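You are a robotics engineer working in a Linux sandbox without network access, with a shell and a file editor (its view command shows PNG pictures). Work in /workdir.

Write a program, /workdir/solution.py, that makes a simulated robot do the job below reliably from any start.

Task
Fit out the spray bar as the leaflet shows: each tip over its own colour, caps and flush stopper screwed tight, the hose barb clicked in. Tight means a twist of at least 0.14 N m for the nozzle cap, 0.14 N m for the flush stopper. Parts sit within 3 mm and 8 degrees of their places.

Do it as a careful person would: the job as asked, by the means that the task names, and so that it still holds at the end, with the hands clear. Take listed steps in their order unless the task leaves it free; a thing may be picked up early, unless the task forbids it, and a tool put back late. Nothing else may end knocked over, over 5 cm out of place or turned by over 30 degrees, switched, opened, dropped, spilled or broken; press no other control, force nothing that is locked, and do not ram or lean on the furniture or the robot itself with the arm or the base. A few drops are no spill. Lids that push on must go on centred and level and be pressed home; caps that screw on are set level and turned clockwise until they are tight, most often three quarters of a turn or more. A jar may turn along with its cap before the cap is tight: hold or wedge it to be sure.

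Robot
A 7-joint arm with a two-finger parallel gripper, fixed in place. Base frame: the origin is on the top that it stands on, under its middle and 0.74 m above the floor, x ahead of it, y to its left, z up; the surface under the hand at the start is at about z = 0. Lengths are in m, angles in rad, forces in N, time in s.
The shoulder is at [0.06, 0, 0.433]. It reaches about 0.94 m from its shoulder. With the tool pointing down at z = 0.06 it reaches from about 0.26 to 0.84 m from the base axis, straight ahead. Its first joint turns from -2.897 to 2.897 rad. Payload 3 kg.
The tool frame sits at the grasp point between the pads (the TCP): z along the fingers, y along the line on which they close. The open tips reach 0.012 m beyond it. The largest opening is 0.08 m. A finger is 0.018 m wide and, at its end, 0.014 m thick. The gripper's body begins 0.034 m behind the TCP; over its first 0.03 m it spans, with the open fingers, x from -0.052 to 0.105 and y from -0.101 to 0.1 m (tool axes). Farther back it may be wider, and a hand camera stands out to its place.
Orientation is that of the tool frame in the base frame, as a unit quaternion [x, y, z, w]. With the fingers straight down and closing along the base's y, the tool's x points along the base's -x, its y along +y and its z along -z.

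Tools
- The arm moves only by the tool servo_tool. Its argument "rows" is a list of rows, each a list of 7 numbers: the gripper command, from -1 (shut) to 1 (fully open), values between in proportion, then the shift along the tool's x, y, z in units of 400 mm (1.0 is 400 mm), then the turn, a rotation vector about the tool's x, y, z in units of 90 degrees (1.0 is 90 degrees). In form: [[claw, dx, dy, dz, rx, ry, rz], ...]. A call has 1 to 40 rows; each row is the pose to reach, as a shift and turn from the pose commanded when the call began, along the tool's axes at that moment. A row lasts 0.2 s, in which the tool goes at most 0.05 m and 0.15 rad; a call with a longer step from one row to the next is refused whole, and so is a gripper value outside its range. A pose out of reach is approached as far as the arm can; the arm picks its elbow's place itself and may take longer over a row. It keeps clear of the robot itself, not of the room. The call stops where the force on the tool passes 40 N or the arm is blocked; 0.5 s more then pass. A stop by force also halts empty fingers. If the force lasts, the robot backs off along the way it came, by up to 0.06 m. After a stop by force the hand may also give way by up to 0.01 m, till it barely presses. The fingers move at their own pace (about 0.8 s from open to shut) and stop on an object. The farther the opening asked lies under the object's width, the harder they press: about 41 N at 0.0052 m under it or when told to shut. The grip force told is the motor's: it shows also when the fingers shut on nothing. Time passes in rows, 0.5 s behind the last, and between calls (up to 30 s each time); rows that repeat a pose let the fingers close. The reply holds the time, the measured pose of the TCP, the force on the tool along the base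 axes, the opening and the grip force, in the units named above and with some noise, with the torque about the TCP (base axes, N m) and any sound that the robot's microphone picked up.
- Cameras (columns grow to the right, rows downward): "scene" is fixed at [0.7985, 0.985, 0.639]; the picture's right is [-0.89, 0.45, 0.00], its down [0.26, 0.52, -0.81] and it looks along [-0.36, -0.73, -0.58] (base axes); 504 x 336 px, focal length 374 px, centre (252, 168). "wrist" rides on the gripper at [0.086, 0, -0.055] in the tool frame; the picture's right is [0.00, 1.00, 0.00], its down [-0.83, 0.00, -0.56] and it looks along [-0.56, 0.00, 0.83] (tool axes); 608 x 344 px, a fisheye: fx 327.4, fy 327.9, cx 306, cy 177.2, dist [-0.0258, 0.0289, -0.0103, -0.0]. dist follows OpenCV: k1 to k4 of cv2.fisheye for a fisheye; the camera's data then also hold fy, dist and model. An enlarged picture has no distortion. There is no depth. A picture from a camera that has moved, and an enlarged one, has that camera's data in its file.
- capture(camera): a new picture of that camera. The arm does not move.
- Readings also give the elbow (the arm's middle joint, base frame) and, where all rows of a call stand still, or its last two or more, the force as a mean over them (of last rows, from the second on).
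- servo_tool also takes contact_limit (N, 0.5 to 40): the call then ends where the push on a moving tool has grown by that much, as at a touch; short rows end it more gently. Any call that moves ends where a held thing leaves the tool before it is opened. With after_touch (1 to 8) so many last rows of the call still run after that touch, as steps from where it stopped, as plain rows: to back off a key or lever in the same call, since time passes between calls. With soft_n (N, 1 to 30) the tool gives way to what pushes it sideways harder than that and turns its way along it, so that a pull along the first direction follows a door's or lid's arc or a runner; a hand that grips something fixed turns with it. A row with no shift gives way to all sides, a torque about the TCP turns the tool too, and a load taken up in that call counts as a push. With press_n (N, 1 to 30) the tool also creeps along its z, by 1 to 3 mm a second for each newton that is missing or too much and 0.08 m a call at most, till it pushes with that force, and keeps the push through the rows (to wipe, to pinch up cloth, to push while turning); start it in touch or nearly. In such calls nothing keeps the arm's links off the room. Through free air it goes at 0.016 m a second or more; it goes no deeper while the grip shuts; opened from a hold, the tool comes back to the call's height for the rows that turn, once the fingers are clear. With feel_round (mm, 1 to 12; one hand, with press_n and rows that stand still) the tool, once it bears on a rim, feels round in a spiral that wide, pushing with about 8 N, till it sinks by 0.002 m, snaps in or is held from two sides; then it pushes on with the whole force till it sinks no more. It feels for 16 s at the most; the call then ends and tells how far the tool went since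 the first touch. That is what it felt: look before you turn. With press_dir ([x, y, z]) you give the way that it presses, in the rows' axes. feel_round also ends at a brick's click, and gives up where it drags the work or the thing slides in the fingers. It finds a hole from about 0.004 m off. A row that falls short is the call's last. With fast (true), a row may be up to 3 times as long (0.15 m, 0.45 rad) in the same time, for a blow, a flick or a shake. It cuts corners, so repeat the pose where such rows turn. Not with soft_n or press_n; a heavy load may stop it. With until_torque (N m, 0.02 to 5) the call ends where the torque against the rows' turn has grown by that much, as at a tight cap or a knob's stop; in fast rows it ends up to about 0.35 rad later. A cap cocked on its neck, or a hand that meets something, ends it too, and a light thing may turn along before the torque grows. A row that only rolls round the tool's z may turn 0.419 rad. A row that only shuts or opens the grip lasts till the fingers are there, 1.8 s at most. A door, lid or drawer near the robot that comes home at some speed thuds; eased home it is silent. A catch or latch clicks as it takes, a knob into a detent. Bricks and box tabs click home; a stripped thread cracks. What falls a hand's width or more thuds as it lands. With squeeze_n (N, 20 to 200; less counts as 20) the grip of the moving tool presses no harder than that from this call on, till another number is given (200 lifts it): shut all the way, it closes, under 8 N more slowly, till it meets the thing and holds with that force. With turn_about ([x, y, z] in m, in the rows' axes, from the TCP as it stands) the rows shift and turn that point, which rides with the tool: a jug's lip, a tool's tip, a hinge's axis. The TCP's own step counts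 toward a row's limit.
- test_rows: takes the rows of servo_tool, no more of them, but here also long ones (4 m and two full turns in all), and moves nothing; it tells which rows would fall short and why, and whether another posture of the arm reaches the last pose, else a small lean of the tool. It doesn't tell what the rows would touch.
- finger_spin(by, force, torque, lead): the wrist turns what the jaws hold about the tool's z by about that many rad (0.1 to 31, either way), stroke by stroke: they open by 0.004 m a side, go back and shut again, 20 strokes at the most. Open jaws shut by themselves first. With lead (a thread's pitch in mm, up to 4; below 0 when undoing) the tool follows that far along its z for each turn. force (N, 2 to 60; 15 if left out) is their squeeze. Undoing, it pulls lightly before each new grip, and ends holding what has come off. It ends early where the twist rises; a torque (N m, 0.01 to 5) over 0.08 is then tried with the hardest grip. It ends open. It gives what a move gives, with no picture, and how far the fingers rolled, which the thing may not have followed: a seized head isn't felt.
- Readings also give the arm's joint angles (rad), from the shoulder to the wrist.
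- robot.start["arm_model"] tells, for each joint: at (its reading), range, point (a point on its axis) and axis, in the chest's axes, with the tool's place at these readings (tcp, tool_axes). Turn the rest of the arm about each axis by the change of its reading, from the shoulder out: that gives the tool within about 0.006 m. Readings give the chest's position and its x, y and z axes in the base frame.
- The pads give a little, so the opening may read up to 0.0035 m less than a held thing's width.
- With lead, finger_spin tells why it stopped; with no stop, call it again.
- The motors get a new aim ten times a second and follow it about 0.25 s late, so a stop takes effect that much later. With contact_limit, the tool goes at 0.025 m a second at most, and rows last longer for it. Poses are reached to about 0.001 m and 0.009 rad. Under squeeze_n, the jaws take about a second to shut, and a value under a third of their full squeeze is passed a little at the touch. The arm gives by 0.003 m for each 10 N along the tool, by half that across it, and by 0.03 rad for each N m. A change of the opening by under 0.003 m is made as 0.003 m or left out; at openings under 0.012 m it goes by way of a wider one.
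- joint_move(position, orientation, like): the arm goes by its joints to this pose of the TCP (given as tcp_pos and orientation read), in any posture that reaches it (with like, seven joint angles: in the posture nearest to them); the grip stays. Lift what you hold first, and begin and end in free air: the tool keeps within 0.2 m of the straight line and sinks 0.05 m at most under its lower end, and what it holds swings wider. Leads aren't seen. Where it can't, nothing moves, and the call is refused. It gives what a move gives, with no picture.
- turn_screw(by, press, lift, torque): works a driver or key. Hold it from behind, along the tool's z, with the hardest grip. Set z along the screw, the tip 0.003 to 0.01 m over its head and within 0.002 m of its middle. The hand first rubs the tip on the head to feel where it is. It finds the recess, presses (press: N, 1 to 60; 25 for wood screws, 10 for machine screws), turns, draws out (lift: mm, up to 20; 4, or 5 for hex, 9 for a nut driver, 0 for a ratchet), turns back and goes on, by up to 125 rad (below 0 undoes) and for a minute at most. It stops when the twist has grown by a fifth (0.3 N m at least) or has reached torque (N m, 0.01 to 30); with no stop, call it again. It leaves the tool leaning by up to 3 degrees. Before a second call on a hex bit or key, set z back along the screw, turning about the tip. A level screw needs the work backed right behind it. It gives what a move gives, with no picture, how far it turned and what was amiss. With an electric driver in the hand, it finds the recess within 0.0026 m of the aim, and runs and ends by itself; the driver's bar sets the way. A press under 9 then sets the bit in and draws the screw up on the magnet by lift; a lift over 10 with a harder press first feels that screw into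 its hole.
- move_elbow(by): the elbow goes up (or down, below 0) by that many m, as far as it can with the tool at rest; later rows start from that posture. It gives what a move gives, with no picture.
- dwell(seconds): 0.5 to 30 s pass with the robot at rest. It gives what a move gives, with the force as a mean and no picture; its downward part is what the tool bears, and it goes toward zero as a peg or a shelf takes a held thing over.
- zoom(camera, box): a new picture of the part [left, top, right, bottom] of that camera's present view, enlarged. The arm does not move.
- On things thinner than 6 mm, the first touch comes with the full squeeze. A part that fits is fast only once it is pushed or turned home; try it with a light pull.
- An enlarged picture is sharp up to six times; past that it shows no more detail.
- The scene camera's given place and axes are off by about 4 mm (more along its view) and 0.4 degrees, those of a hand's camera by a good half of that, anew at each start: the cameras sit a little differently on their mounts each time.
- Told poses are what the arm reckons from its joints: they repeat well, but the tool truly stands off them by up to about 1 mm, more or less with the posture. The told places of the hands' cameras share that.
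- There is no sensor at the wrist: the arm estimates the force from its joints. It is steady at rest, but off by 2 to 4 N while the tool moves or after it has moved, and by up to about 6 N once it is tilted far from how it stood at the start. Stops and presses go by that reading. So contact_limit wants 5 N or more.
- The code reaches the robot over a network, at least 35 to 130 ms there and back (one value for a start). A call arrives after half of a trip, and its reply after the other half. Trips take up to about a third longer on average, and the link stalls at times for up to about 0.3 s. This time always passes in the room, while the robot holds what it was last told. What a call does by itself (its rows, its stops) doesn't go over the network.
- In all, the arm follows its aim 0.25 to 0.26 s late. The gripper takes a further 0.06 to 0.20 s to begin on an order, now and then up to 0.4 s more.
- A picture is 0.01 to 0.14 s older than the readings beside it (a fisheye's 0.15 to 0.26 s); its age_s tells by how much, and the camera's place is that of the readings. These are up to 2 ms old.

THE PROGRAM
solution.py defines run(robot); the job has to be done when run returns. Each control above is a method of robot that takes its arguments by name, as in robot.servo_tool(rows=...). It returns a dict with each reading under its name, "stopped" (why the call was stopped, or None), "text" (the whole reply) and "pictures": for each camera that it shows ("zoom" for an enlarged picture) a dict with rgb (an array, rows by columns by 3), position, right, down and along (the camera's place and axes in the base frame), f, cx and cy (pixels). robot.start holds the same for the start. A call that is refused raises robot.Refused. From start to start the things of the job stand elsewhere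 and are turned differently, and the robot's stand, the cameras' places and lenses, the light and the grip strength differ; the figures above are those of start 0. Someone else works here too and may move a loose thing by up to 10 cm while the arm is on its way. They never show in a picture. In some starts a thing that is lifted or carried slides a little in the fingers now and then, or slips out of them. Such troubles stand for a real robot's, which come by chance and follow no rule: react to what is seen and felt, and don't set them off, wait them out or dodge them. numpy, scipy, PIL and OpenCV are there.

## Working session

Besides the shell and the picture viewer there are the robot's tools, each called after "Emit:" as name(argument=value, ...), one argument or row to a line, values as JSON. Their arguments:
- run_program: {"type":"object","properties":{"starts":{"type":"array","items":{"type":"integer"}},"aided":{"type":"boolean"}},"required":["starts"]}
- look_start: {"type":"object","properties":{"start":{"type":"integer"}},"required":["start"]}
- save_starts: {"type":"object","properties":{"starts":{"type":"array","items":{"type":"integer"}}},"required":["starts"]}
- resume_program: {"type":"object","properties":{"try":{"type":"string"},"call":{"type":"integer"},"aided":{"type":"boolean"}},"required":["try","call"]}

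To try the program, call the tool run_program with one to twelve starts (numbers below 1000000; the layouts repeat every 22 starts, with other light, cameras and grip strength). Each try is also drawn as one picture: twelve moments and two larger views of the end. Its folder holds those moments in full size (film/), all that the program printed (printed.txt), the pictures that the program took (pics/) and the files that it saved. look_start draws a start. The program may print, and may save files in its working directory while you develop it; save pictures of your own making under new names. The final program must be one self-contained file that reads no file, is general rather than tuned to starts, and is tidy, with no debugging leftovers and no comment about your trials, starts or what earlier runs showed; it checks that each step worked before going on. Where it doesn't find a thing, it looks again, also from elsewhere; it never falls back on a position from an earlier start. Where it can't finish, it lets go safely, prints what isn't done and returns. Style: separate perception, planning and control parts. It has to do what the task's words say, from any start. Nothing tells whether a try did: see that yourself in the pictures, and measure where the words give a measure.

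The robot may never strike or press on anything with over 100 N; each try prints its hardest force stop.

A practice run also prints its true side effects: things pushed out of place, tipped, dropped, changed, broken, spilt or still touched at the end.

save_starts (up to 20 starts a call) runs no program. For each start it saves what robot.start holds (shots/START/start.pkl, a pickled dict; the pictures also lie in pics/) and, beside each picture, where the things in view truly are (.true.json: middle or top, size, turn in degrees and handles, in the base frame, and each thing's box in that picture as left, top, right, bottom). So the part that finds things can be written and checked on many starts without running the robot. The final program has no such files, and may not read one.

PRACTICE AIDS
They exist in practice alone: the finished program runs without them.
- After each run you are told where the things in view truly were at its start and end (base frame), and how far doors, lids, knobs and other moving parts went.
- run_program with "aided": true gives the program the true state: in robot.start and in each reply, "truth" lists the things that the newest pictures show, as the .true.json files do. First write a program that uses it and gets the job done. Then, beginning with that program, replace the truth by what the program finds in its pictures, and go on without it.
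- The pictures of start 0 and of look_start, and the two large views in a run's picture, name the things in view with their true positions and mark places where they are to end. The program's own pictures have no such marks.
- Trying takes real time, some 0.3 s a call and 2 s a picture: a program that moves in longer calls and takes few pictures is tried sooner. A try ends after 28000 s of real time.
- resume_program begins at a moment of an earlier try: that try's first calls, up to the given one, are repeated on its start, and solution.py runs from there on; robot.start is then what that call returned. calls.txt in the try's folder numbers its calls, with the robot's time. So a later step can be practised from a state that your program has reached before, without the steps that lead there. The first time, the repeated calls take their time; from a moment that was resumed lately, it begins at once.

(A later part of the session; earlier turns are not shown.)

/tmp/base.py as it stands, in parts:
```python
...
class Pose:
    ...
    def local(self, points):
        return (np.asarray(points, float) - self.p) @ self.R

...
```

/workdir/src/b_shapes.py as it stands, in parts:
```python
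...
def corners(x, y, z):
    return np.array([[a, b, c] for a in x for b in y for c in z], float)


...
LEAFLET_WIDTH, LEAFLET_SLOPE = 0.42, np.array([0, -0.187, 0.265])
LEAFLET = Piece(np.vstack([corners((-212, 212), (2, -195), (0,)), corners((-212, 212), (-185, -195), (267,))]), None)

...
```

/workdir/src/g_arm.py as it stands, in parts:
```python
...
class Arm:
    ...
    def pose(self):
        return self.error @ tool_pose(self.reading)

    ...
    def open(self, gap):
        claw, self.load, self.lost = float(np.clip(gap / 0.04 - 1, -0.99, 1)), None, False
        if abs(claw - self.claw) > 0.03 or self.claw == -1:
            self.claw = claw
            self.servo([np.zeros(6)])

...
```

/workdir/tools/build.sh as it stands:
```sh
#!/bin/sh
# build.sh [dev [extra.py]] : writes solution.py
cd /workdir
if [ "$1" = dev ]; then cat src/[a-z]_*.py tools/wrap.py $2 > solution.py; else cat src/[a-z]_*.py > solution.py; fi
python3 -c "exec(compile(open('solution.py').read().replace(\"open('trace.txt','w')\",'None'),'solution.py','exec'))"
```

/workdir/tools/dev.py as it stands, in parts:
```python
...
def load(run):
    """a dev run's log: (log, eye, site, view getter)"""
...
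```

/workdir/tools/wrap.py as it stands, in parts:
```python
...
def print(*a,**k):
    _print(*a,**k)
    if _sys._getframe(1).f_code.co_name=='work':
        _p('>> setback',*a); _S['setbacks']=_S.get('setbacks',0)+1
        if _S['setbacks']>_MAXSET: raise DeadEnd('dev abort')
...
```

```bash
cd /workdir && export PYTHONPATH=$PYTHONPATH:. OPENBLAS_NUM_THREADS=1 && python3 - <<'E'
from tools.ed import sub
sub('b_shapes.py','corners((-212, 212), (2, -195), (0,))','corners((-212, 212), (-8, -195), (0,))')
E
grep -n -B12 -A6 "40 N" runs/053_start257/trace.txt | cut -c1-230 | head -60; ls runs/053_start261; cat tools/show.py | head -30
```

```text
615-   go [30] -> <way [324.4 298.2  86.1] c0.2 pitch-9 yaw40 n1 gap24> (6.7s)
616-     #293 view 72
617-   take_in <view 71> -> None (0.1s)
618-   take_in <view 72> -> None (0.1s)
619-   examine <seal [319.3 296.3   3.4] fl-0.5 tilt18 yaw89 m1.00> -> <seal [321.1 296.    0.9] fl-0.5 tilt0 yaw-0 m0.98> (15.9s)
620->> pick <seal [321.1 296.    0.9] fl-0.5 tilt0 yaw-0 m0.98> chain
621-     #294 servo 1  t574 [325.5 298.2  86.6] F [0.6, 0.0, -0.4] Mz 0.0 gap 28.9 q7 0.07   (1.4s)
622-     #295 servo 3  t576 [321.7 296.1  72.8] F [2.1, 0.5, 0.8] Mz 0.05 gap 28.9 q7 0.209   (1.1s)
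623-   steer dq [ 0.01  0.05 -0.01  0.08 -0.08 -0.29  0.25] qoff 0.15 
624-   go chain -> <way [321.1 296.   12.4] c3.0 pitch-0 yaw30 n2 gap29> (2.8s)
625-     #297 view 73 TRUE rubber seal [0.322, 0.295, 0.002] tilt0 yaw-98.0 z[0.0, 0.003]
626-   fit [<view 73>] <seal [321.3 296.    0.9] fl-0.6 tilt1 yaw-0 m1.00> moved [ 0.2  0.  -0. ]
627:     #298 servo 22 {'contact_limit': 7} t581 [322.3 296.8  12.9] F [0.7, 0.2, -0.1] Mz 0.05 gap 28.9 q7 0.206  ['stopped in row 21: the force on the tool passed its limit at 40 N (the readings are from after the stop); the '] 
628-   feel_along [[321.3 296.   72.4] [321.3 296.    7.9]] -> 0.0043 (3.8s)
629-     #299 servo 1  t582 [322.3 296.8  12.9] F [0.6, 0.2, 0.0] Mz 0.04 gap 14.1 q7 0.206   (1.8s)
630-     #300 servo 2  t583 [322.3 296.8  12.9] F [0.7, 0.2, 0.0] Mz 0.05 gap 14.1 q7 0.206   (1.8s)
631-     #301 servo 6  t585 [322.  296.   72.8] F [1.3, 0.4, -0.7] Mz -0.08 gap 14.1 q7 0.208   (3.1s)
632-     #302 view 74 TRUE rubber seal [0.322, 0.295, 0.061] tilt1 yaw-95.0 z[0.06, 0.063]
633-   in hand <seal [320.9 295.8  61.3] fl59.6 tilt1 yaw30 m1.00> moved [-0.1  0.  -0.5] [  0.3   0.8 -29.8] (0.1s)
calls.txt
film
film.png
log.pkl
pics
printed.txt
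solution.py
trace.txt
"""show.py RUN x,y,z|c half cols n n n : crops of logged views (c = picture's middle, f = full picture)"""
exec(open('tools/dev.py').read())
ims=[]
for spec in ' '.join(sys.argv[2:]).split('/'):
    run,at,half,*ns=spec.split(); G,eye,site,V=load(run); size=1520//int(sys.argv[1])
    for n in map(int,ns):
        v=V(n)
        if at=='f': im=cv2.resize(np.clip(bgr(v)*1.3,0,255).astype(np.uint8),(size,size),interpolation=cv2.INTER_AREA); import copy; w=copy.copy(v); z=size/v.frame[0]; w.f=v.f*z; w.centre=v.centre*z; w.frame=np.array([size,size])
        else: im,w=zoomed(v,v.loads[-1].middle if at=='h' else np.array(at.split(','),float)*MM,float(half)*MM,size)
        if at=='h': draw_thing(im,w,v.loads[0],(0,0,255)); draw_thing(im,w,v.loads[1])
        ims.append(label(im,'%s %d'%(run[-3:],n)))
sheet(ims,int(sys.argv[1]))
```

```bash
cd /workdir && ls runs/053_start261/film runs/053_start261/pics | tail -22; grep -n -E "^>> " runs/053_start261/trace.txt | sed -n '/yellow tip/,$p' | cut -c1-130 | head -80
```

```text
950_zoom.json
950_zoom.png
955_zoom.json
955_zoom.png
961_zoom.json
961_zoom.png
967_zoom.json
967_zoom.png
971_zoom.json
971_zoom.png
980_zoom.json
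980_zoom.png
984_zoom.json
984_zoom.png
987_zoom.json
987_zoom.png
991_zoom.json
991_zoom.png
995_zoom.json
995_zoom.png
996_zoom.json
996_zoom.png
1582:>> do yellow tip first nozzle
1599:>> pick <yellow tip [402.2 -14.3   7.4] fl-0.1 tilt0 yaw1 m0.93> chain
1614:>> DROP route yellow tip [405. -13. 149.] bar frame [-123. -131.  149.]
1619:>> setback yellow tip, first nozzle: DROP
1620:>> scan [ 0.4052 -0.0129  0.1484]
1627:>> do seal first nozzle
1628:>> check_seal <seal [335.8 102.7  80.3] fl78.9 tilt0 yaw0 m1.00> first nozzle
1644:>> do seal middle nozzle
1645:>> check_seal <seal [399.3 166.4  80.3] fl78.9 tilt0 yaw-60 m1.00> middle nozzle
1658:>> do seal third nozzle
1659:>> check_seal <seal [462.9 230.1  80.3] fl78.9 tilt0 yaw15 m1.00> third nozzle
1670:>> do yellow tip first nozzle
1687:>> pick <yellow tip [405.1 -12.5   7.5] fl-0.1 tilt0 yaw1 m0.79> chain
1703:>> put [335.8 102.7  81.9] first nozzle
1718:>> check_seat <yellow tip [335.8 102.7  89.4] fl81.9 tilt0 yaw-120 m1.00>
1722:>> do purple tip middle nozzle
1741:>> pick <purple tip [ 138.  -232.     7.4] fl-0.1 tilt0 yaw-5 m0.90> chain
1758:>> DROP route purple tip [ 287. -217.   96.] bar frame [-351. -191.   96.]
1763:>> setback purple tip, middle nozzle: DROP
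1764:>> scan [ 0.2869 -0.2169  0.0964]
1772:>> do seal middle nozzle
1773:>> check_seal <seal [399.3 166.4  80.3] fl78.9 tilt0 yaw-60 m1.00> middle nozzle
1785:>> do seal third nozzle
1786:>> check_seal <seal [462.9 230.1  80.3] fl78.9 tilt0 yaw15 m1.00> third nozzle
1797:>> do yellow tip first nozzle
1798:>> check_seat <yellow tip [335.8 102.7  89.4] fl81.9 tilt0 yaw-122 m0.95>
1808:>> do purple tip middle nozzle
1831:>> pick <purple tip [ 355.7 -194.6    7.2] fl-0.1 tilt100 yaw-146 m0.80> chain
1845:>> put [399.3 166.4  81.9] middle nozzle
1864:>> check_seat <purple tip [399.3 166.4  89.4] fl81.9 tilt0 yaw-150 m1.00>
1895:>> scan [0.3993 0.1664 0.0894]
1904:>> setback purple tip, middle nozzle: it doesn't sit right
1905:>> do seal middle nozzle
1906:>> check_seal <seal [399.3 166.4  80.3] fl78.9 tilt0 yaw-60 m1.00> middle nozzle
1921:>> do seal third nozzle
1922:>> check_seal <seal [462.9 230.1  80.3] fl78.9 tilt0 yaw15 m1.00> third nozzle
1936:>> do yellow tip first nozzle
1937:>> check_seat <yellow tip [335.8 102.7  89.4] fl81.9 tilt0 yaw-120 m0.86>
1945:>> do purple tip middle nozzle
1952:>> scan [0.3993 0.1664 0.0894]
1971:>> shove <purple tip [374.9  81.4   7.2] fl-0.1 tilt101 yaw-12 m0.76>
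1979:>> drag <way [355.8  43.3  29.1] c4.6 pitch-0 yaw150 n4 gap78>
1988:>> scan [0.3749 0.0814 0.0072]
2010:>> shove <purple tip [375.2  81.4   7.2] fl-0.1 tilt101 yaw-12 m0.72>
2018:>> drag <way [384.   86.1  29.1] c4.4 pitch-0 yaw-45 n4 gap0>
2027:>> scan [0.3752 0.0814 0.0072]
2048:>> pick <purple tip [384.4  80.1   7.2] fl-0.1 tilt101 yaw-12 m0.82> chain
2064:>> lay_down [399.3 166.4  81.9]
2088:>> pick <purple tip [358.6 327.1   7.2] fl-0.1 tilt101 yaw-8 m0.78> chain
2104:>> put [399.3 166.4  81.9] middle nozzle
2118:>> check_seat <purple tip [399.3 166.4  89.4] fl81.9 tilt0 yaw30 m1.00>
2122:>> do green tip third nozzle
2143:>> pick <green tip [ 217.5 -166.6    7.4] fl-0.1 tilt0 yaw-3 m0.72> chain
2156:>> put [462.9 230.1  81.9] third nozzle
2169:>> check_seat <green tip [462.9 230.1  89.4] fl81.9 tilt0 yaw135 m1.00>
2173:>> do cap first nozzle
2191:>> pick <cap [361.4  61.5   9.9] fl-0.1 tilt0 yaw109 m0.93> chain
2206:>> put [335.8 102.7  71.9] first nozzle
2219:>> check_seat <cap [335.8 102.7  81.9] fl71.9 tilt0 yaw165 m1.00>
2223:>> screw_down <cap [335.8 102.7  81.9] fl71.9 tilt0 yaw165 m0.97> first nozzle
2260:>> check_seat <cap [335.8 102.7  77.9] fl67.9 tilt0 yaw165 m1.00>
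2264:>> do cap middle nozzle
2280:>> pick <cap [299.1 194.6   9.9] fl-0.1 tilt0 yaw35 m0.93> chain
2301:>> DROP route cap [300. 195.  95.] bar frame [-50.  90.  95.]
2306:>> setback cap, middle nozzle: DROP
2307:>> scan [0.3005 0.1948 0.0948]
2316:>> do purple tip middle nozzle
2317:>> check_seat <purple tip [399.3 166.4  89.4] fl81.9 tilt0 yaw30 m1.00>
2325:>> do green tip third nozzle
2326:>> check_seat <green tip [462.9 230.1  89.4] fl81.9 tilt0 yaw134 m0.98>
2333:>> do cap middle nozzle
2349:>> pick <cap [253.  146.8   9.9] fl-0.1 tilt0 yaw106 m0.94> chain
2364:>> put [399.3 166.4  71.9] middle nozzle
2378:>> check_seat <cap [399.3 166.4  81.9] fl71.9 tilt0 yaw120 m1.00>
2382:>> screw_down <cap [399.3 166.4  81.9] fl71.9 tilt0 yaw120 m1.00> middle nozzle
2424:>> check_seat <cap [399.3 166.4  77.9] fl67.9 tilt0 yaw104 m1.00>
2429:>> do cap third nozzle
2447:>> pick <cap [254.  238.3   9.9] fl-0.1 tilt180 yaw62 m0.79> chain
2463:>> lay_down [462.9 230.1  71.9]
2488:>> pick <cap [325.7 288.6  14.8] fl-0.1 tilt90 yaw-98 m0.86> chain
```

```bash
cd /workdir && export PYTHONPATH=$PYTHONPATH:. OPENBLAS_NUM_THREADS=1 && sed -n 1845,1895p runs/053_start261/trace.txt | grep -vE "steer dq" | cut -c1-220 | head -40; cat > /tmp/last.py <<'E'
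exec(open('tools/dev.py').read())
for run in ('053_start255','053_start260','053_start261'):
    G,eye,site,V=load(run); last={}
    for n,v in enumerate(G['views']):
        for t in v['truth'] or []:
            if 'tip' in t['name']: last[t['name']]=(n,(site.bar.pose.local(np.array(t['centre']))*1000).round(0),t['tilt'])
    print(run,len(G['views']),last)
E
python3 /tmp/last.py
```

```text
>> put [399.3 166.4  81.9] middle nozzle
     #906 servo 2  t2103 [ 348.4 -200.   114.6] F [1.2, -2.3, -0.5] Mz 0.11 gap 10.8 q7 -1.23   (2.8s)
     #907 servo 4  t2105 [ 347.9 -199.   171.9] F [-0.6, -1.2, 0.2] Mz 0.09 gap 10.8 q7 -1.197   (3.0s)
     #908 joint 0  t2108 [ 395.2 -141.   200.3] F [-1.4, -1.2, -0.4] Mz 0.13 gap 10.8 q7 -0.379 qerr0.15  (5.3s)
     #909 servo 9  t2110 [381.2  -8.4 167.7] F [-0.5, -1.2, 1.6] Mz 0.04 gap 10.8 q7 0.037   (4.4s)
     #910 joint 0  t2112 [387.1  77.4 187.6] F [-1.1, 0.7, 2.8] Mz 0.1 gap 10.8 q7 0.131 qerr0.01  (2.7s)
     #911 joint 0  t2113 [405.2 156.2 228.6] F [-3.3, -0.1, 2.0] Mz -0.29 gap 10.8 q7 0.297 qerr0.01  (2.0s)
     #912 servo 4  t2114 [405.3 156.  147.8] F [-1.5, 0.5, 3.2] Mz 0.01 gap 10.8 q7 0.209   (2.6s)
   go generator -> <way [404.9 156.5 103. ] c2.6 pitch-85 yaw-60 n2 gap19> (23.2s)
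     #914 view 205 TRUE purple nozzle tip [0.401, 0.163, 0.139] tilt3 yaw99.0 z[0.131, 0.147]
   in hand <purple tip [399.8 166.1 134.8] fl127.1 tilt1 yaw-150 m0.94> moved [ 0.3 -0.  -0. ] [-0.  -0.2 -0.2] (0.0s)
     #915 servo 18 {'contact_limit': 9} t2119 [405.2 156.1 103.3] F [-2.6, -0.6, 7.0] Mz 0.01 gap 10.8 q7 0.18   (7.6s)
   feel_along [[405.  156.5 147.6] [405.  156.5 102.1]] 0.0086 -> 0.0000 (7.6s)
     #916 servo 1  t2120 [405.1 156.  102.1] F [-2.3, -0.6, 3.0] Mz 0.0 gap 18.8 q7 0.18   (1.9s)
     #917 servo 5  t2122 [405.  156.5 145.8] F [-2.5, -0.5, 1.8] Mz -0.24 gap 18.8 q7 0.216   (1.3s)
>> check_seat <purple tip [399.3 166.4  89.4] fl81.9 tilt0 yaw-150 m1.00>
     #918 view 206
   fit [<view 206>] <purple tip [399.4 166.3  88.2] fl80.6 tilt0 yaw-150 m0.02> moved [ 0.  -0.1 -1.3]
   sits_right <view 206> <purple tip [399.3 166.4  89.4] fl81.9 tilt0 yaw-150 m1.00> Site -> None (0.0s)
     #919 servo 2  t2124 [404.9 156.4 185.2] F [-0.8, 1.0, 1.9] Mz 0.13 gap 18.8 q7 0.257   (1.1s)
     #920 servo 17  t2128 [403.9 165.3 166.9] F [-1.3, -1.0, 0.7] Mz 0.07 gap 18.8 q7 0.607   (3.0s)
   go [30] -> <way [404.4 164.9 166.8] c0.6 pitch-7 yaw-20 n1 gap19> (4.1s)
     #921 view 207 TRUE rubber seal [0.4, 0.166, 0.081] tilt0 yaw-168.0 z[0.079, 0.082] TRUE nozzle strainer [0.399, 0.166, 0.071] tilt0 yaw-135.0 z[0.054, 0.087]
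   fit [<view 207>] <purple tip [399.3 166.4  89.4] fl81.9 tilt0 yaw-150 m0.00> moved [0. 0. 0.]
   sits_right <view 207> <purple tip [399.3 166.4  89.4] fl81.9 tilt0 yaw-150 m1.00> Site -> None (0.1s)
     #922 servo 14  t2132 [398.3 168.5 200.2] F [0.4, -0.8, -0.5] Mz 0.17 gap 18.8 q7 -0.674   (2.7s)
     #923 joint 0  t2137 [405.  176.1 206. ] F [0.9, -0.3, 0.6] Mz 0.18 gap 18.8 q7 -3.533 qerr0.07  (3.4s)
     #924 servo 2  t2138 [405.2 176.8 165.4] F [-0.3, 0.1, 0.4] Mz 0.19 gap 18.8 q7 -3.283   (0.8s)
   go [30] -> <way [405.4 176.4 166.1] c0.6 pitch6 yaw-120 n1 gap19> (6.9s)
     #925 view 208 TRUE rubber seal [0.4, 0.166, 0.081] tilt0 yaw-168.0 z[0.079, 0.082] TRUE purple nozzle tip [0.375, 0.081, 0.007] tilt101 yaw-95.0 z[-0.006, 0.02] TRUE nozzle strainer [0.399, 0.166, 0.071] tilt0 yaw-1
   fit [<view 208>] <purple tip [399.3 166.4  89.4] fl81.9 tilt0 yaw-150 m0.00> moved [0. 0. 0.]
   sits_right <view 208> <purple tip [399.3 166.4  89.4] fl81.9 tilt0 yaw-150 m1.00> Site -> None (0.1s)
     #926 servo 2  t2140 [405.6 176.3 205.7] F [0.6, 0.7, -0.7] Mz 0.19 gap 18.8 q7 -3.505   (1.0s)
     #927 joint 0  t2142 [427.3 166.  202. ] F [0.1, -1.4, 0.7] Mz 0.06 gap 18.8 q7 -2.894 qerr0.04  (1.8s)
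     #928 servo 2  t2143 [427.2 165.7 161.2] F [-0.6, 0.0, 2.1] Mz 0.24 gap 18.8 q7 -2.909   (0.8s)
   go [30] -> <way [427.3 166.2 161.7] c0.8 pitch18 yaw180 n1 gap19> (3.5s)
     #929 view 209 TRUE rubber seal [0.4, 0.166, 0.081] tilt0 yaw-168.0 z[0.079, 0.082] TRUE nozzle strainer [0.399, 0.166, 0.071] tilt0 yaw-135.0 z[0.054, 0.087]
   fit [<view 209>] <purple tip [399.3 166.4  89.4] fl81.9 tilt0 yaw-150 m0.00> moved [0. 0. 0.]
   sits_right <view 209> <purple tip [399.3 166.4  89.4] fl81.9 tilt0 yaw-150 m1.00> Site -> None (0.1s)
     #930 view 210 TRUE rubber seal [0.4, 0.166, 0.081] tilt0 yaw-168.0 z[0.079, 0.082] TRUE nozzle strainer [0.399, 0.166, 0.071] tilt0 yaw-135.0 z[0.054, 0.087]
053_start255 224 {'green nozzle tip': (223, array([89., -0., 90.]), 0), 'purple nozzle tip': (223, array([-1., -0., 90.]), 0), 'yellow nozzle tip': (223, array([-91.,  -0.,  90.]), 0), 'orange nozzle tip': (223, array([-314.,  -50.,   19.]), 0)}
053_start260 180 {'green nozzle tip': (179, array([90.,  1., 90.]), 0), 'purple nozzle tip': (179, array([ 0.,  1., 90.]), 0), 'yellow nozzle tip': (179, array([-90.,   1.,  90.]), 0), 'orange nozzle tip': (179, array([-313.,  -49.,   19.]), 0)}
053_start261 306 {'yellow nozzle tip': (305, array([-90.,  -1.,  90.]), 0), 'green nozzle tip': (294, array([90., -0., 90.]), 0), 'purple nozzle tip': (294, array([ 1., -0., 90.]), 0), 'orange nozzle tip': (305, array([-313.,  -51.,   19.]), 0)}
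```

```bash
cd /workdir && tools/build.sh && python3 /tmp/unused.py; awk 'length>120' src/[a-z]_*.py; md5sum solution.py; wc solution.py; cp solution.py exp/solution_054.py; mkdir -p exp/src_054 && cp src/[a-z]_*.py exp/src_054/; tail -5 solution.py
```

```text
unused ['__matmul__', '__init__', '__init__', '__init__', '__init__', '__init__', '__init__', '__init__', '__init__', '__init__', '__init__']
best_of {'score'}
undefined top paint
undefined top ends
undefined top p
undefined top radius
undefined top x
undefined top z
undefined top y
undefined top piece
True True True
59a596a7c960f2cb5dcb8d6c327a36a0  solution.py
  2500  16108 128521 solution.py
    except (Setback, DeadEnd, robot.Refused) as trouble:
        print(f"Giving up: {trouble}")
    fitter.stand_clear()
    undone = undone or ", ".join(f"{kind.name} ({port.name})" for kind, port in fitter.steps_left())
    print(f"Not done: {undone}" if undone else "The spray bar is fitted out.")
```

Emit:
run_program(
  starts=[262,263,264,265,266,267,268,269,270,271,272,273],
)

```text
start 262: the program ran to its end; ended at 1460 s after 745 calls; force stops 0; side effects: none; picture: runs/054_start262/film.png
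truly, at the start (base frame, m): nozzle strainer middle [0.731, 0.272, 0.017], turned 162.0 degrees; rubber seal middle [0.753, 0.477, 0.017], turned -135.0 degrees; green nozzle tip middle [0.551, 0.018, 0.008], turned -169.0 degrees; nozzle strainer middle [0.538, 0.435, 0.017], turned 92.0 degrees; rubber seal middle [0.718, 0.442, 0.017], turned -135.0 degrees; purple nozzle tip middle [0.358, -0.168, 0.008], turned -153.0 degrees; nozzle strainer middle [0.683, 0.223, 0.017], turned 169.0 degrees; rubber seal middle [0.682, 0.406, 0.017], turned -135.0 degrees; yellow nozzle tip middle [0.304, 0.055, 0.008], turned -78.0 degrees; nozzle cap middle [0.475, 0.111, 0.01], turned 11.0 degrees; nozzle cap middle [0.363, 0.227, 0.01], turned -114.0 degrees; nozzle cap middle [0.195, -0.029, 0.01], turned -13.0 degrees; hose barb middle [0.42, -0.065, 0.009], turned 142.0 degrees; flush stopper middle [0.536, 0.362, 0.008], turned 16.0 degrees; leaflet middle [0.721, 0.002, 0.133], turned -135.0 degrees; orange nozzle tip middle [0.32, -0.055, 0.019], turned -135.0 degrees
truly, at the end (base frame, m): green nozzle tip middle [0.569, 0.264, 0.09], turned -139.0 degrees; purple nozzle tip middle [0.505, 0.202, 0.09], turned -31.0 degrees; yellow nozzle tip middle [0.441, 0.138, 0.09], turned -71.0 degrees; nozzle cap middle [0.569, 0.265, 0.078], turned 0.0 degrees; nozzle cap middle [0.506, 0.201, 0.078], turned -120.0 degrees; nozzle cap middle [0.442, 0.138, 0.078], turned -56.0 degrees; hose barb middle [0.624, 0.32, 0.071], turned 106.0 degrees; flush stopper middle [0.387, 0.083, 0.067], turned 180.0 degrees; orange nozzle tip middle [0.32, -0.055, 0.019], turned -135.0 degrees; leaflet middle [0.721, 0.002, 0.133], turned -135.0 degrees
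strainer, first nozzle: stopped on the way: the held thing left the tool; the commanded pose is now the measured one
yellow tip, first nozzle: it isn't where it was
flush stopper, FLUSH: stopped on the way: the held thing left the tool; the commanded pose is now the measured one
flush stopper, FLUSH: stopped on the way: stopped in row 9: the held thing left the tool; the commanded pose is now the measured one
The spray bar is fitted out.

start 263: the program ran to its end; ended at 1402 s after 727 calls; force stops 0; side effects: none; picture: runs/054_start263/film.png
truly, at the start (base frame, m): nozzle strainer middle [0.849, 0.238, 0.017], turned -27.0 degrees; rubber seal middle [0.753, 0.477, 0.017], turned -135.0 degrees; green nozzle tip middle [0.291, 0.151, 0.008], turned 87.0 degrees; nozzle strainer middle [0.489, 0.303, 0.017], turned -19.0 degrees; rubber seal middle [0.718, 0.442, 0.017], turned -135.0 degrees; purple nozzle tip middle [0.318, 0.054, 0.008], turned -22.0 degrees; nozzle strainer middle [0.698, 0.218, 0.017], turned -88.0 degrees; rubber seal middle [0.682, 0.406, 0.017], turned -135.0 degrees; yellow nozzle tip middle [0.397, 0.023, 0.008], turned 125.0 degrees; nozzle cap middle [0.509, 0.047, 0.01], turned 101.0 degrees; nozzle cap middle [0.46, 0.213, 0.01], turned 124.0 degrees; nozzle cap middle [0.367, 0.269, 0.01], turned 61.0 degrees; hose barb middle [0.515, 0.34, 0.009], turned 115.0 degrees; flush stopper middle [0.659, 0.13, 0.008], turned 83.0 degrees; leaflet middle [0.745, -0.015, 0.133], turned -139.0 degrees; orange nozzle tip middle [0.32, -0.055, 0.019], turned -135.0 degrees
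truly, at the end (base frame, m): green nozzle tip middle [0.569, 0.265, 0.09], turned -59.0 degrees; purple nozzle tip middle [0.505, 0.201, 0.09], turned 12.0 degrees; yellow nozzle tip middle [0.442, 0.138, 0.09], turned 141.0 degrees; nozzle cap middle [0.569, 0.265, 0.078], turned 145.0 degrees; nozzle cap middle [0.442, 0.138, 0.078], turned 90.0 degrees; nozzle cap middle [0.506, 0.201, 0.078], turned 31.0 degrees; hose barb middle [0.624, 0.32, 0.071], turned -48.0 degrees; flush stopper middle [0.387, 0.083, 0.067], turned -180.0 degrees; orange nozzle tip middle [0.32, -0.055, 0.019], turned -135.0 degrees; leaflet middle [0.745, -0.015, 0.133], turned -139.0 degrees
seal, third nozzle: no free way leads there
purple tip, middle nozzle: the fingers missed it
hose barb, IN: no free way leads there
flush stopper, FLUSH: stopped on the way: stopped in row 9: the held thing left the tool; the commanded pose is now the measured one
The spray bar is fitted out.

start 264: the program ran to its end; ended at 1118 s after 601 calls; force stops 0; side effects: none; picture: runs/054_start264/film.png
truly, at the start (base frame, m): nozzle strainer middle [0.694, 0.371, 0.017], turned -89.0 degrees; rubber seal middle [0.682, 0.548, 0.017], turned -135.0 degrees; green nozzle tip middle [0.196, -0.02, 0.013], turned 160.0 degrees; nozzle strainer middle [0.632, 0.335, 0.017], turned 43.0 degrees; rubber seal middle [0.647, 0.513, 0.017], turned -135.0 degrees; purple nozzle tip middle [0.368, 0.1, 0.008], turned -150.0 degrees; nozzle strainer middle [0.48, 0.233, 0.017], turned 107.0 degrees; rubber seal middle [0.612, 0.477, 0.017], turned -135.0 degrees; yellow nozzle tip middle [0.41, 0.168, 0.008], turned 42.0 degrees; nozzle cap middle [0.253, -0.091, 0.01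], turned 83.0 degrees; nozzle cap middle [0.246, 0.192, 0.01], turned -120.0 degrees; nozzle cap middle [0.427, 0.087, 0.01], turned 28.0 degrees; hose barb middle [0.38, 0.376, 0.009], turned -170.0 degrees; flush stopper middle [0.473, 0.451, 0.008], turned 131.0 degrees; leaflet middle [0.682, 0.124, 0.133], turned -138.0 degrees; orange nozzle tip middle [0.249, 0.016, 0.019], turned -135.0 degrees
truly, at the end (base frame, m): green nozzle tip middle [0.499, 0.335, 0.09], turned -15.0 degrees; purple nozzle tip middle [0.435, 0.272, 0.09], turned -124.0 degrees; yellow nozzle tip middle [0.371, 0.208, 0.09], turned 70.0 degrees; nozzle cap middle [0.371, 0.209, 0.078], turned 2.0 degrees; nozzle cap middle [0.435, 0.272, 0.078], turned 151.0 degrees; nozzle cap middle [0.499, 0.336, 0.078], turned 60.0 degrees; hose barb middle [0.554, 0.391, 0.071], turned -29.0 degrees; flush stopper middle [0.316, 0.153, 0.067], turned -180.0 degrees; orange nozzle tip middle [0.249, 0.016, 0.019], turned -135.0 degrees; leaflet middle [0.682, 0.124, 0.133], turned -138.0 degrees
The spray bar is fitted out.

start 265: the program ran to its end; ended at 1220 s after 635 calls; force stops 0; side effects: none; picture: runs/054_start265/film.png
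truly, at the start (base frame, m): nozzle strainer middle [0.575, 0.583, 0.017], turned -137.0 degrees; rubber seal middle [0.718, 0.442, 0.017], turned -135.0 degrees; green nozzle tip middle [0.406, 0.008, 0.008], turned 60.0 degrees; nozzle strainer middle [0.571, 0.378, 0.017], turned -78.0 degrees; rubber seal middle [0.682, 0.406, 0.017], turned -135.0 degrees; nozzle strainer middle [0.684, 0.267, 0.017], turned -87.0 degrees; rubber seal middle [0.647, 0.371, 0.017], turned -135.0 degrees; nozzle cap middle [0.362, -0.132, 0.01], turned 114.0 degrees; nozzle cap middle [0.4, -0.077, 0.01], turned -38.0 degrees; nozzle cap middle [0.46, 0.032, 0.01], turned -172.0 degrees; hose barb middle [0.465, -0.052, 0.009], turned -97.0 degrees; flush stopper middle [0.297, 0.219, 0.008], turned 14.0 degrees
truly, at the end (base frame, m): green nozzle tip middle [0.534, 0.23, 0.09], turned 95.0 degrees; purple nozzle tip middle [0.47, 0.166, 0.09], turned 169.0 degrees; yellow nozzle tip middle [0.407, 0.102, 0.09], turned 172.0 degrees; nozzle cap middle [0.47, 0.166, 0.078], turned 150.0 degrees; nozzle cap middle [0.534, 0.23, 0.078], turned -11.0 degrees; nozzle cap middle [0.407, 0.102, 0.078], turned -178.0 degrees; hose barb middle [0.589, 0.285, 0.071], turned 136.0 degrees; flush stopper middle [0.351, 0.047, 0.067], turned -179.0 degrees; orange nozzle tip middle [0.284, -0.091, 0.019], turned -135.0 degrees; leaflet middle [0.661, -0.097, 0.133], turned -131.0 degrees
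purple tip, middle nozzle: the fingers missed it
The spray bar is fitted out.

start 266: the program ran to its end; ended at 1281 s after 694 calls; force stops 0; side effects: none; picture: runs/054_start266/film.png
truly, at the start (base frame, m): nozzle strainer middle [0.605, -0.113, 0.017], turned -115.0 degrees; green nozzle tip middle [0.196, -0.117, 0.008], turned -52.0 degrees; nozzle strainer middle [0.545, -0.055, 0.017], turned -101.0 degrees; purple nozzle tip middle [0.3, -0.281, 0.008], turned -54.0 degrees; nozzle strainer middle [0.359, -0.267, 0.017], turned -36.0 degrees; rubber seal middle [0.72, -0.195, 0.017], turned -180.0 degrees; yellow nozzle tip middle [0.233, -0.307, 0.008], turned -39.0 degrees; nozzle cap middle [0.31, -0.375, 0.01], turned 87.0 degrees; nozzle cap middle [0.441, -0.054, 0.01], turned 125.0 degrees; nozzle cap middle [0.211, -0.399, 0.01], turned 109.0 degrees; hose barb middle [0.662, -0.3, 0.009], turned 93.0 degrees; flush stopper middle [0.458, -0.136, 0.008], turned -81.0 degrees
truly, at the end (base frame, m): green nozzle tip middle [0.541, -0.215, 0.089], turned -68.0 degrees; purple nozzle tip middle [0.45, -0.215, 0.09], turned -12.0 degrees; yellow nozzle tip middle [0.36, -0.215, 0.09], turned -8.0 degrees; nozzle cap middle [0.36, -0.215, 0.078], turned 135.0 degrees; nozzle cap middle [0.45, -0.215, 0.078], turned 92.0 degrees; nozzle cap middle [0.54, -0.215, 0.078], turned 136.0 degrees; hose barb middle [0.618, -0.215, 0.071], turned 63.0 degrees; flush stopper middle [0.282, -0.215, 0.067], turned 150.0 degrees; orange nozzle tip middle [0.137, -0.265, 0.019], turned 180.0 degrees; leaflet middle [0.513, -0.557, 0.133], turned -170.0 degrees
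seal, middle nozzle: no free way leads there
seal, middle nozzle: it slipped out of the fingers
seal, middle nozzle: it doesn't sit right
The spray bar is fitted out.

start 267: the program ran to its end; ended at 1197 s after 634 calls; force stops 0; side effects: none; picture: runs/054_start267/film.png
truly, at the start (base frame, m): nozzle strainer middle [0.578, 0.519, 0.017], turned 98.0 degrees; green nozzle tip middle [0.482, 0.04, 0.008], turned -177.0 degrees; nozzle strainer middle [0.525, 0.326, 0.017], turned 85.0 degrees; purple nozzle tip middle [0.256, -0.178, 0.008], turned 99.0 degrees; nozzle strainer middle [0.494, 0.285, 0.017], turned -125.0 degrees; yellow nozzle tip middle [0.49, 0.104, 0.008], turned -173.0 degrees; nozzle cap middle [0.372, 0.254, 0.01], turned 111.0 degrees; nozzle cap middle [0.311, 0.089, 0.01], turned -127.0 degrees; nozzle cap middle [0.388, -0.137, 0.01], turned -83.0 degrees; hose barb middle [0.444, 0.331, 0.009], turned 56.0 degrees; flush stopper middle [0.426, -0.048, 0.008], turned -171.0 degrees
truly, at the end (base frame, m): purple nozzle tip middle [0.506, 0.201, 0.09], turned -39.0 degrees; yellow nozzle tip middle [0.442, 0.138, 0.09], turned -148.0 degrees; nozzle cap middle [0.506, 0.201, 0.078], turned 75.0 degrees; nozzle cap middle [0.569, 0.265, 0.078], turned 45.0 degrees; nozzle cap middle [0.442, 0.138, 0.078], turned -60.0 degrees; hose barb middle [0.624, 0.32, 0.071], turned 122.0 degrees; flush stopper middle [0.387, 0.083, 0.067], turned 165.0 degrees; orange nozzle tip middle [0.32, -0.055, 0.019], turned -135.0 degrees; leaflet middle [0.663, -0.083, 0.133], turned -138.0 degrees
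flush stopper, FLUSH: no free way leads there
flush stopper, FLUSH: no free way leads there
The spray bar is fitted out.

start 268: the program ran to its end; ended at 1297 s after 695 calls; force stops 0; side effects: none; picture: runs/054_start268/film.png
truly, at the start (base frame, m): nozzle strainer middle [0.637, 0.569, 0.017], turned -58.0 degrees; rubber seal middle [0.718, 0.442, 0.017], turned -135.0 degrees; green nozzle tip middle [0.4, -0.096, 0.008], turned -55.0 degrees; nozzle strainer middle [0.513, 0.325, 0.017], turned 29.0 degrees; rubber seal middle [0.682, 0.406, 0.017], turned -135.0 degrees; purple nozzle tip middle [0.211, -0.199, 0.008], turned -101.0 degrees; nozzle strainer middle [0.432, 0.264, 0.017], turned 174.0 degrees; yellow nozzle tip middle [0.526, -0.024, 0.008], turned -100.0 degrees; nozzle cap middle [0.261, 0.204, 0.01], turned 90.0 degrees; nozzle cap middle [0.38, 0.024, 0.01], turned 38.0 degrees; nozzle cap middle [0.448, -0.013, 0.01], turned 48.0 degrees; hose barb middle [0.86, 0.233, 0.009], turned 116.0 degrees; flush stopper middle [0.614, 0.153, 0.008], turned -70.0 degrees
truly, at the end (base frame, m): yellow nozzle tip middle [0.406, 0.102, 0.09], turned -98.0 degrees; nozzle cap middle [0.407, 0.102, 0.078], turned 76.0 degrees; nozzle cap middle [0.47, 0.166, 0.078], turned 60.0 degrees; nozzle cap middle [0.534, 0.23, 0.078], turned 75.0 degrees; hose barb middle [0.589, 0.285, 0.071], turned 0.0 degrees; flush stopper middle [0.351, 0.047, 0.067], turned -165.0 degrees; orange nozzle tip middle [0.284, -0.091, 0.019], turned -135.0 degrees; leaflet middle [0.733, -0.062, 0.133], turned -136.0 degrees
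seal, first nozzle: it doesn't go in
The spray bar is fitted out.

start 269: the program ran to its end; ended at 1300 s after 699 calls; force stops 0; side effects: none; picture: runs/054_start269/film.png
truly, at the start (base frame, m): nozzle strainer middle [0.415, 0.452, 0.017], turned -64.0 degrees; rubber seal middle [0.682, 0.548, 0.017], turned -135.0 degrees; green nozzle tip middle [0.287, 0.277, 0.008], turned -111.0 degrees; nozzle strainer middle [0.523, 0.611, 0.017], turned -57.0 degrees; rubber seal middle [0.647, 0.513, 0.017], turned -135.0 degrees; purple nozzle tip middle [0.365, 0.062, 0.008], turned -9.0 degrees; nozzle strainer middle [0.687, 0.259, 0.017], turned -59.0 degrees; rubber seal middle [0.612, 0.477, 0.017], turned -135.0 degrees; yellow nozzle tip middle [0.35, 0.31, 0.008], turned -21.0 degrees; nozzle cap middle [0.468, 0.103, 0.01], turned -123.0 degrees; nozzle cap middle [0.334, -0.021, 0.01], turned 146.0 degrees; nozzle cap middle [0.26, 0.125, 0.01], turned -126.0 degrees; hose barb middle [0.699, 0.425, 0.009], turned -54.0 degrees; flush stopper middle [0.447, 0.402, 0.008], turned -57.0 degrees
truly, at the end (base frame, m): green nozzle tip middle [0.499, 0.336, 0.09], turned -124.0 degrees; purple nozzle tip middle [0.435, 0.272, 0.09], turned 8.0 degrees; yellow nozzle tip middle [0.371, 0.208, 0.09], turned -64.0 degrees; nozzle cap middle [0.371, 0.209, 0.078], turned -105.0 degrees; nozzle cap middle [0.499, 0.336, 0.078], turned 150.0 degrees; nozzle cap middle [0.435, 0.272, 0.078], turned 121.0 degrees; hose barb middle [0.554, 0.391, 0.071], turned 106.0 degrees; flush stopper middle [0.316, 0.153, 0.067], turned -165.0 degrees; orange nozzle tip middle [0.249, 0.016, 0.019], turned -135.0 degrees; leaflet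 middle [0.666, 0.029, 0.133], turned -137.0 degrees
seal, middle nozzle: it doesn't go in
The spray bar is fitted out.

start 270: the program ran to its end; ended at 1237 s after 659 calls; force stops 0; side effects: none; picture: runs/054_start270/film.png
truly, at the start (base frame, m): nozzle strainer middle [0.623, 0.217, 0.017], turned 140.0 degrees; rubber seal middle [0.682, 0.548, 0.017], turned -135.0 degrees; green nozzle tip middle [0.458, 0.153, 0.008], turned 0.0 degrees; nozzle strainer middle [0.624, 0.291, 0.017], turned -82.0 degrees; rubber seal middle [0.647, 0.513, 0.017], turned -135.0 degrees; purple nozzle tip middle [0.299, 0.042, 0.013], turned -54.0 degrees; nozzle strainer middle [0.576, 0.636, 0.017], turned -62.0 degrees; rubber seal middle [0.612, 0.477, 0.017], turned -135.0 degrees; yellow nozzle tip middle [0.373, 0.044, 0.008], turned 90.0 degrees; nozzle cap middle [0.411, -0.005, 0.01], turned -138.0 degrees; nozzle cap middle [0.301, 0.249, 0.01], turned 173.0 degrees; nozzle cap middle [0.178, 0.047, 0.01], turned -23.0 degrees; hose barb middle [0.345, -0.032, 0.009], turned 110.0 degrees; flush stopper middle [0.522, 0.308, 0.008], turned 164.0 degrees; leaflet middle [0.754, 0.13, 0.133], turned -144.0 degrees; orange nozzle tip middle [0.249, 0.016, 0.019], turned -135.0 degrees
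truly, at the end (base frame, m): yellow nozzle tip middle [0.371, 0.208, 0.09], turned 109.0 degrees; nozzle cap middle [0.371, 0.209, 0.078], turned -147.0 degrees; nozzle cap middle [0.499, 0.336, 0.078], turned 142.0 degrees; nozzle cap middle [0.435, 0.272, 0.078], turned 106.0 degrees; hose barb middle [0.554, 0.391, 0.071], turned -45.0 degrees; flush stopper middle [0.316, 0.153, 0.067], turned -165.0 degrees; orange nozzle tip middle [0.249, 0.016, 0.019], turned -135.0 degrees; leaflet middle [0.754, 0.13, 0.133], turned -144.0 degrees
strainer, third nozzle: the fingers missed it
The spray bar is fitted out.

start 271: the program ran to its end; ended at 1298 s after 716 calls; force stops 0; side effects: none; picture: runs/054_start271/film.png
truly, at the start (base frame, m): nozzle strainer middle [0.605, -0.292, 0.017], turned -98.0 degrees; rubber seal middle [0.77, -0.145, 0.017], turned -180.0 degrees; green nozzle tip middle [0.333, -0.234, 0.008], turned 4.0 degrees; nozzle strainer middle [0.592, -0.22, 0.017], turned -3.0 degrees; rubber seal middle [0.72, -0.145, 0.017], turned -180.0 degrees; nozzle strainer middle [0.315, -0.082, 0.017], turned 53.0 degrees; rubber seal middle [0.67, -0.145, 0.017], turned -180.0 degrees; yellow nozzle tip middle [0.427, -0.194, 0.008], turned 167.0 degrees; nozzle cap middle [0.458, -0.114, 0.01], turned 57.0 degrees; nozzle cap middle [0.268, -0.222, 0.01], turned 51.0 degrees; nozzle cap middle [0.199, -0.318, 0.01], turned 171.0 degrees; hose barb middle [0.539, -0.217, 0.009], turned 66.0 degrees; flush stopper middle [0.404, -0.025, 0.008], turned 142.0 degrees; leaflet middle [0.443, -0.501, 0.133], turned 167.0 degrees
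truly, at the end (base frame, m): green nozzle tip middle [0.49, -0.165, 0.09], turned 50.0 degrees; purple nozzle tip middle [0.4, -0.166, 0.09], turned 101.0 degrees; yellow nozzle tip middle [0.31, -0.164, 0.09], turned -177.0 degrees; nozzle cap middle [0.31, -0.165, 0.078], turned 180.0 degrees; nozzle cap middle [0.49, -0.165, 0.078], turned 90.0 degrees; nozzle cap middle [0.4, -0.165, 0.078], turned -179.0 degrees; hose barb middle [0.568, -0.165, 0.071], turned 60.0 degrees; flush stopper middle [0.232, -0.165, 0.067], turned 150.0 degrees; orange nozzle tip middle [0.087, -0.215, 0.019], turned -180.0 degrees; leaflet middle [0.443, -0.501, 0.133], turned 167.0 degrees
seal, middle nozzle: it doesn't go in
The spray bar is fitted out.

start 272: the program ran to its end; ended at 1219 s after 646 calls; force stops 0; side effects: none; picture: runs/054_start272/film.png
truly, at the start (base frame, m): nozzle strainer middle [0.657, 0.498, 0.017], turned 26.0 degrees; rubber seal middle [0.753, 0.477, 0.017], turned -135.0 degrees; green nozzle tip middle [0.39, -0.063, 0.008], turned 14.0 degrees; nozzle strainer middle [0.796, 0.282, 0.017], turned 107.0 degrees; rubber seal middle [0.718, 0.442, 0.017], turned -135.0 degrees; purple nozzle tip middle [0.258, -0.185, 0.008], turned -7.0 degrees; nozzle strainer middle [0.744, 0.228, 0.017], turned 93.0 degrees; rubber seal middle [0.682, 0.406, 0.017], turned -135.0 degrees; yellow nozzle tip middle [0.404, 0.238, 0.008], turned -66.0 degrees; nozzle cap middle [0.587, 0.193, 0.01], turned 88.0 degrees; nozzle cap middle [0.421, -0.179, 0.01], turned -4.0 degrees; nozzle cap middle [0.315, 0.217, 0.01], turned 105.0 degrees; hose barb middle [0.499, 0.253, 0.009], turned -81.0 degrees; flush stopper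 middle [0.449, 0.033, 0.008], turned 35.0 degrees
truly, at the end (base frame, m): green nozzle tip middle [0.569, 0.265, 0.09], turned 77.0 degrees; purple nozzle tip middle [0.505, 0.202, 0.09], turned 23.0 degrees; yellow nozzle tip middle [0.442, 0.138, 0.09], turned -65.0 degrees; nozzle cap middle [0.506, 0.201, 0.078], turned 74.0 degrees; nozzle cap middle [0.442, 0.138, 0.078], turned 16.0 degrees; nozzle cap middle [0.569, 0.265, 0.078], turned 120.0 degrees; hose barb middle [0.624, 0.32, 0.071], turned 121.0 degrees; flush stopper middle [0.387, 0.083, 0.067], turned -180.0 degrees; orange nozzle tip middle [0.32, -0.055, 0.019], turned -135.0 degrees; leaflet middle [0.703, -0.05, 0.133], turned -127.0 degrees
strainer, third nozzle: the fingers missed it
The spray bar is fitted out.

start 273: the program ran to its end; ended at 1099 s after 627 calls; force stops 0; side effects: none; picture: runs/054_start273/film.png
truly, at the start (base frame, m): nozzle strainer middle [0.752, -0.244, 0.007], turned -25.0 degrees; rubber seal middle [0.82, -0.145, 0.017], turned -180.0 degrees; green nozzle tip middle [0.365, -0.072, 0.008], turned -98.0 degrees; nozzle strainer middle [0.897, -0.091, 0.017], turned -68.0 degrees; rubber seal middle [0.77, -0.145, 0.017], turned -180.0 degrees; purple nozzle tip middle [0.318, -0.293, 0.008], turned -78.0 degrees; nozzle strainer middle [0.595, -0.242, 0.017], turned 53.0 degrees; rubber seal middle [0.72, -0.145, 0.017], turned -180.0 degrees; yellow nozzle tip middle [0.282, -0.224, 0.008], turned 68.0 degrees; nozzle cap middle [0.439, -0.003, 0.01], turned 95.0 degrees; nozzle cap middle [0.259, -0.021, 0.01], turned 112.0 degrees; nozzle cap middle [0.255, -0.284, 0.01], turned 142.0 degrees; hose barb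 middle [0.513, -0.033, 0.009], turned -50.0 degrees; leaflet middle [0.472, -0.492, 0.133], turned -173.0 degrees; orange nozzle tip middle [0.137, -0.215, 0.019], turned 180.0 degrees
truly, at the end (base frame, m): green nozzle tip middle [0.54, -0.165, 0.09], turned -128.0 degrees; purple nozzle tip middle [0.45, -0.165, 0.09], turned -65.0 degrees; yellow nozzle tip middle [0.36, -0.165, 0.09], turned 97.0 degrees; nozzle cap middle [0.36, -0.165, 0.078], turned 96.0 degrees; nozzle cap middle [0.45, -0.165, 0.078], turned -135.0 degrees; nozzle cap middle [0.54, -0.165, 0.078], turned -177.0 degrees; hose barb middle [0.618, -0.165, 0.071], turned 60.0 degrees; flush stopper middle [0.282, -0.165, 0.067], turned 150.0 degrees; orange nozzle tip middle [0.137, -0.215, 0.019], turned 180.0 degrees; leaflet middle [0.472, -0.492, 0.133], turned -173.0 degrees
The spray bar is fitted out.
```

```bash
cd /workdir && ls runs/054_start267/film runs/054_start267 | head -40; cat tools/at.py; cat tools/seq.py | head -30
```

```text
runs/054_start267:
calls.txt
film
film.png
pics
printed.txt
solution.py

runs/054_start267/film:
00_0s.png
01_41s.png
02_89s.png
03_130s.png
04_203s.png
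05_288s.png
06_396s.png
07_556s.png
08_765s.png
09_898s.png
10_1056s.png
11_1197s.png
"""at.py RUN x,y,z half COLS [first last]: crops of the kept wrist pictures (clean runs too) that show a place"""
import sys,glob,json,cv2,numpy as np
r,P,half,cols=sys.argv[1],np.array([*map(float,sys.argv[2].split(','))]),float(sys.argv[3]),int(sys.argv[4]); lo,hi=(map(int,sys.argv[5:7]) if len(sys.argv)>5 else (0,9999)); T=[]
for f in sorted(glob.glob('runs/%s/pics/*zoom.json'%r)):
    n=int(f.split('/')[-1].split('_')[0]); c=json.load(open(f)); d=P-np.array(c['position']); z=d@c['along']
    if z<0.03 or not lo<=n<=hi: continue
    u,v=c['cx']+c['f']*(d@c['right'])/z,c['cy']+c['f']*(d@c['down'])/z; im=cv2.imread(f[:-4]+'png')
    if 5<u<im.shape[1]-5 and 5<v<im.shape[0]-5:
        s=110/(c['f']/z*half); t=cv2.warpAffine(im,np.array([[s,0,110-s*u],[0,s,110-s*v]]),(220,220),flags=cv2.INTER_CUBIC); t=np.clip(t*1.3,0,255).astype(np.uint8); cv2.putText(t,str(n),(3,14),0,0.5,(0,255,255),1); T.append(t)
print(len(T)); T=[T[int(k)] for k in np.linspace(0,len(T)-1,min(len(T),cols*3))]; T+=[T[0]*0]*(-len(T)%cols)
cv2.imwrite('/tmp/m.png',np.vstack([np.hstack(T[k:k+cols]) for k in range(0,len(T),cols)]))
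"""seq.py RUN lo hi [COLS [SIZE]]: the kept pictures in order, with the calls' durations between them"""
import sys,glob,json,cv2,numpy as np
r,lo,hi=sys.argv[1],int(sys.argv[2]),int(sys.argv[3]); cols=int(sys.argv[4]) if len(sys.argv)>4 else 7; S=int(sys.argv[5]) if len(sys.argv)>5 else 190
calls=[l.split() for l in open('runs/%s/calls.txt'%r) if l[0].isdigit()]; z=[i for i,c in enumerate(calls) if c[3]=='zoom']; T=[]
for k,f in enumerate(sorted(glob.glob('runs/%s/pics/*zoom.png'%r),key=lambda f:int(f.split('/')[-1].split('_')[0]))):
    n=int(f.split('/')[-1].split('_')[0])
    if lo<=n<=hi:
        t=np.clip(cv2.resize(cv2.imread(f),(S,S),interpolation=cv2.INTER_AREA)*1.3,0,255).astype(np.uint8); cv2.putText(t,'%d c%s'%(n,calls[z[k]][0]),(3,14),0,0.45,(0,255,255),1)
        cv2.putText(t,' '.join('%.1f'%(float(calls[j][1])-float(calls[j-1][1])) for j in range(z[k-1]+1,z[k])),(3,S-5),0,0.36,(0,255,255),1); T.append(t)
T+=[T[0]*0]*(-len(T)%cols); cv2.imwrite('/tmp/m.png',np.vstack([np.hstack(T[k:k+cols]) for k in range(0,len(T),cols)]))
```

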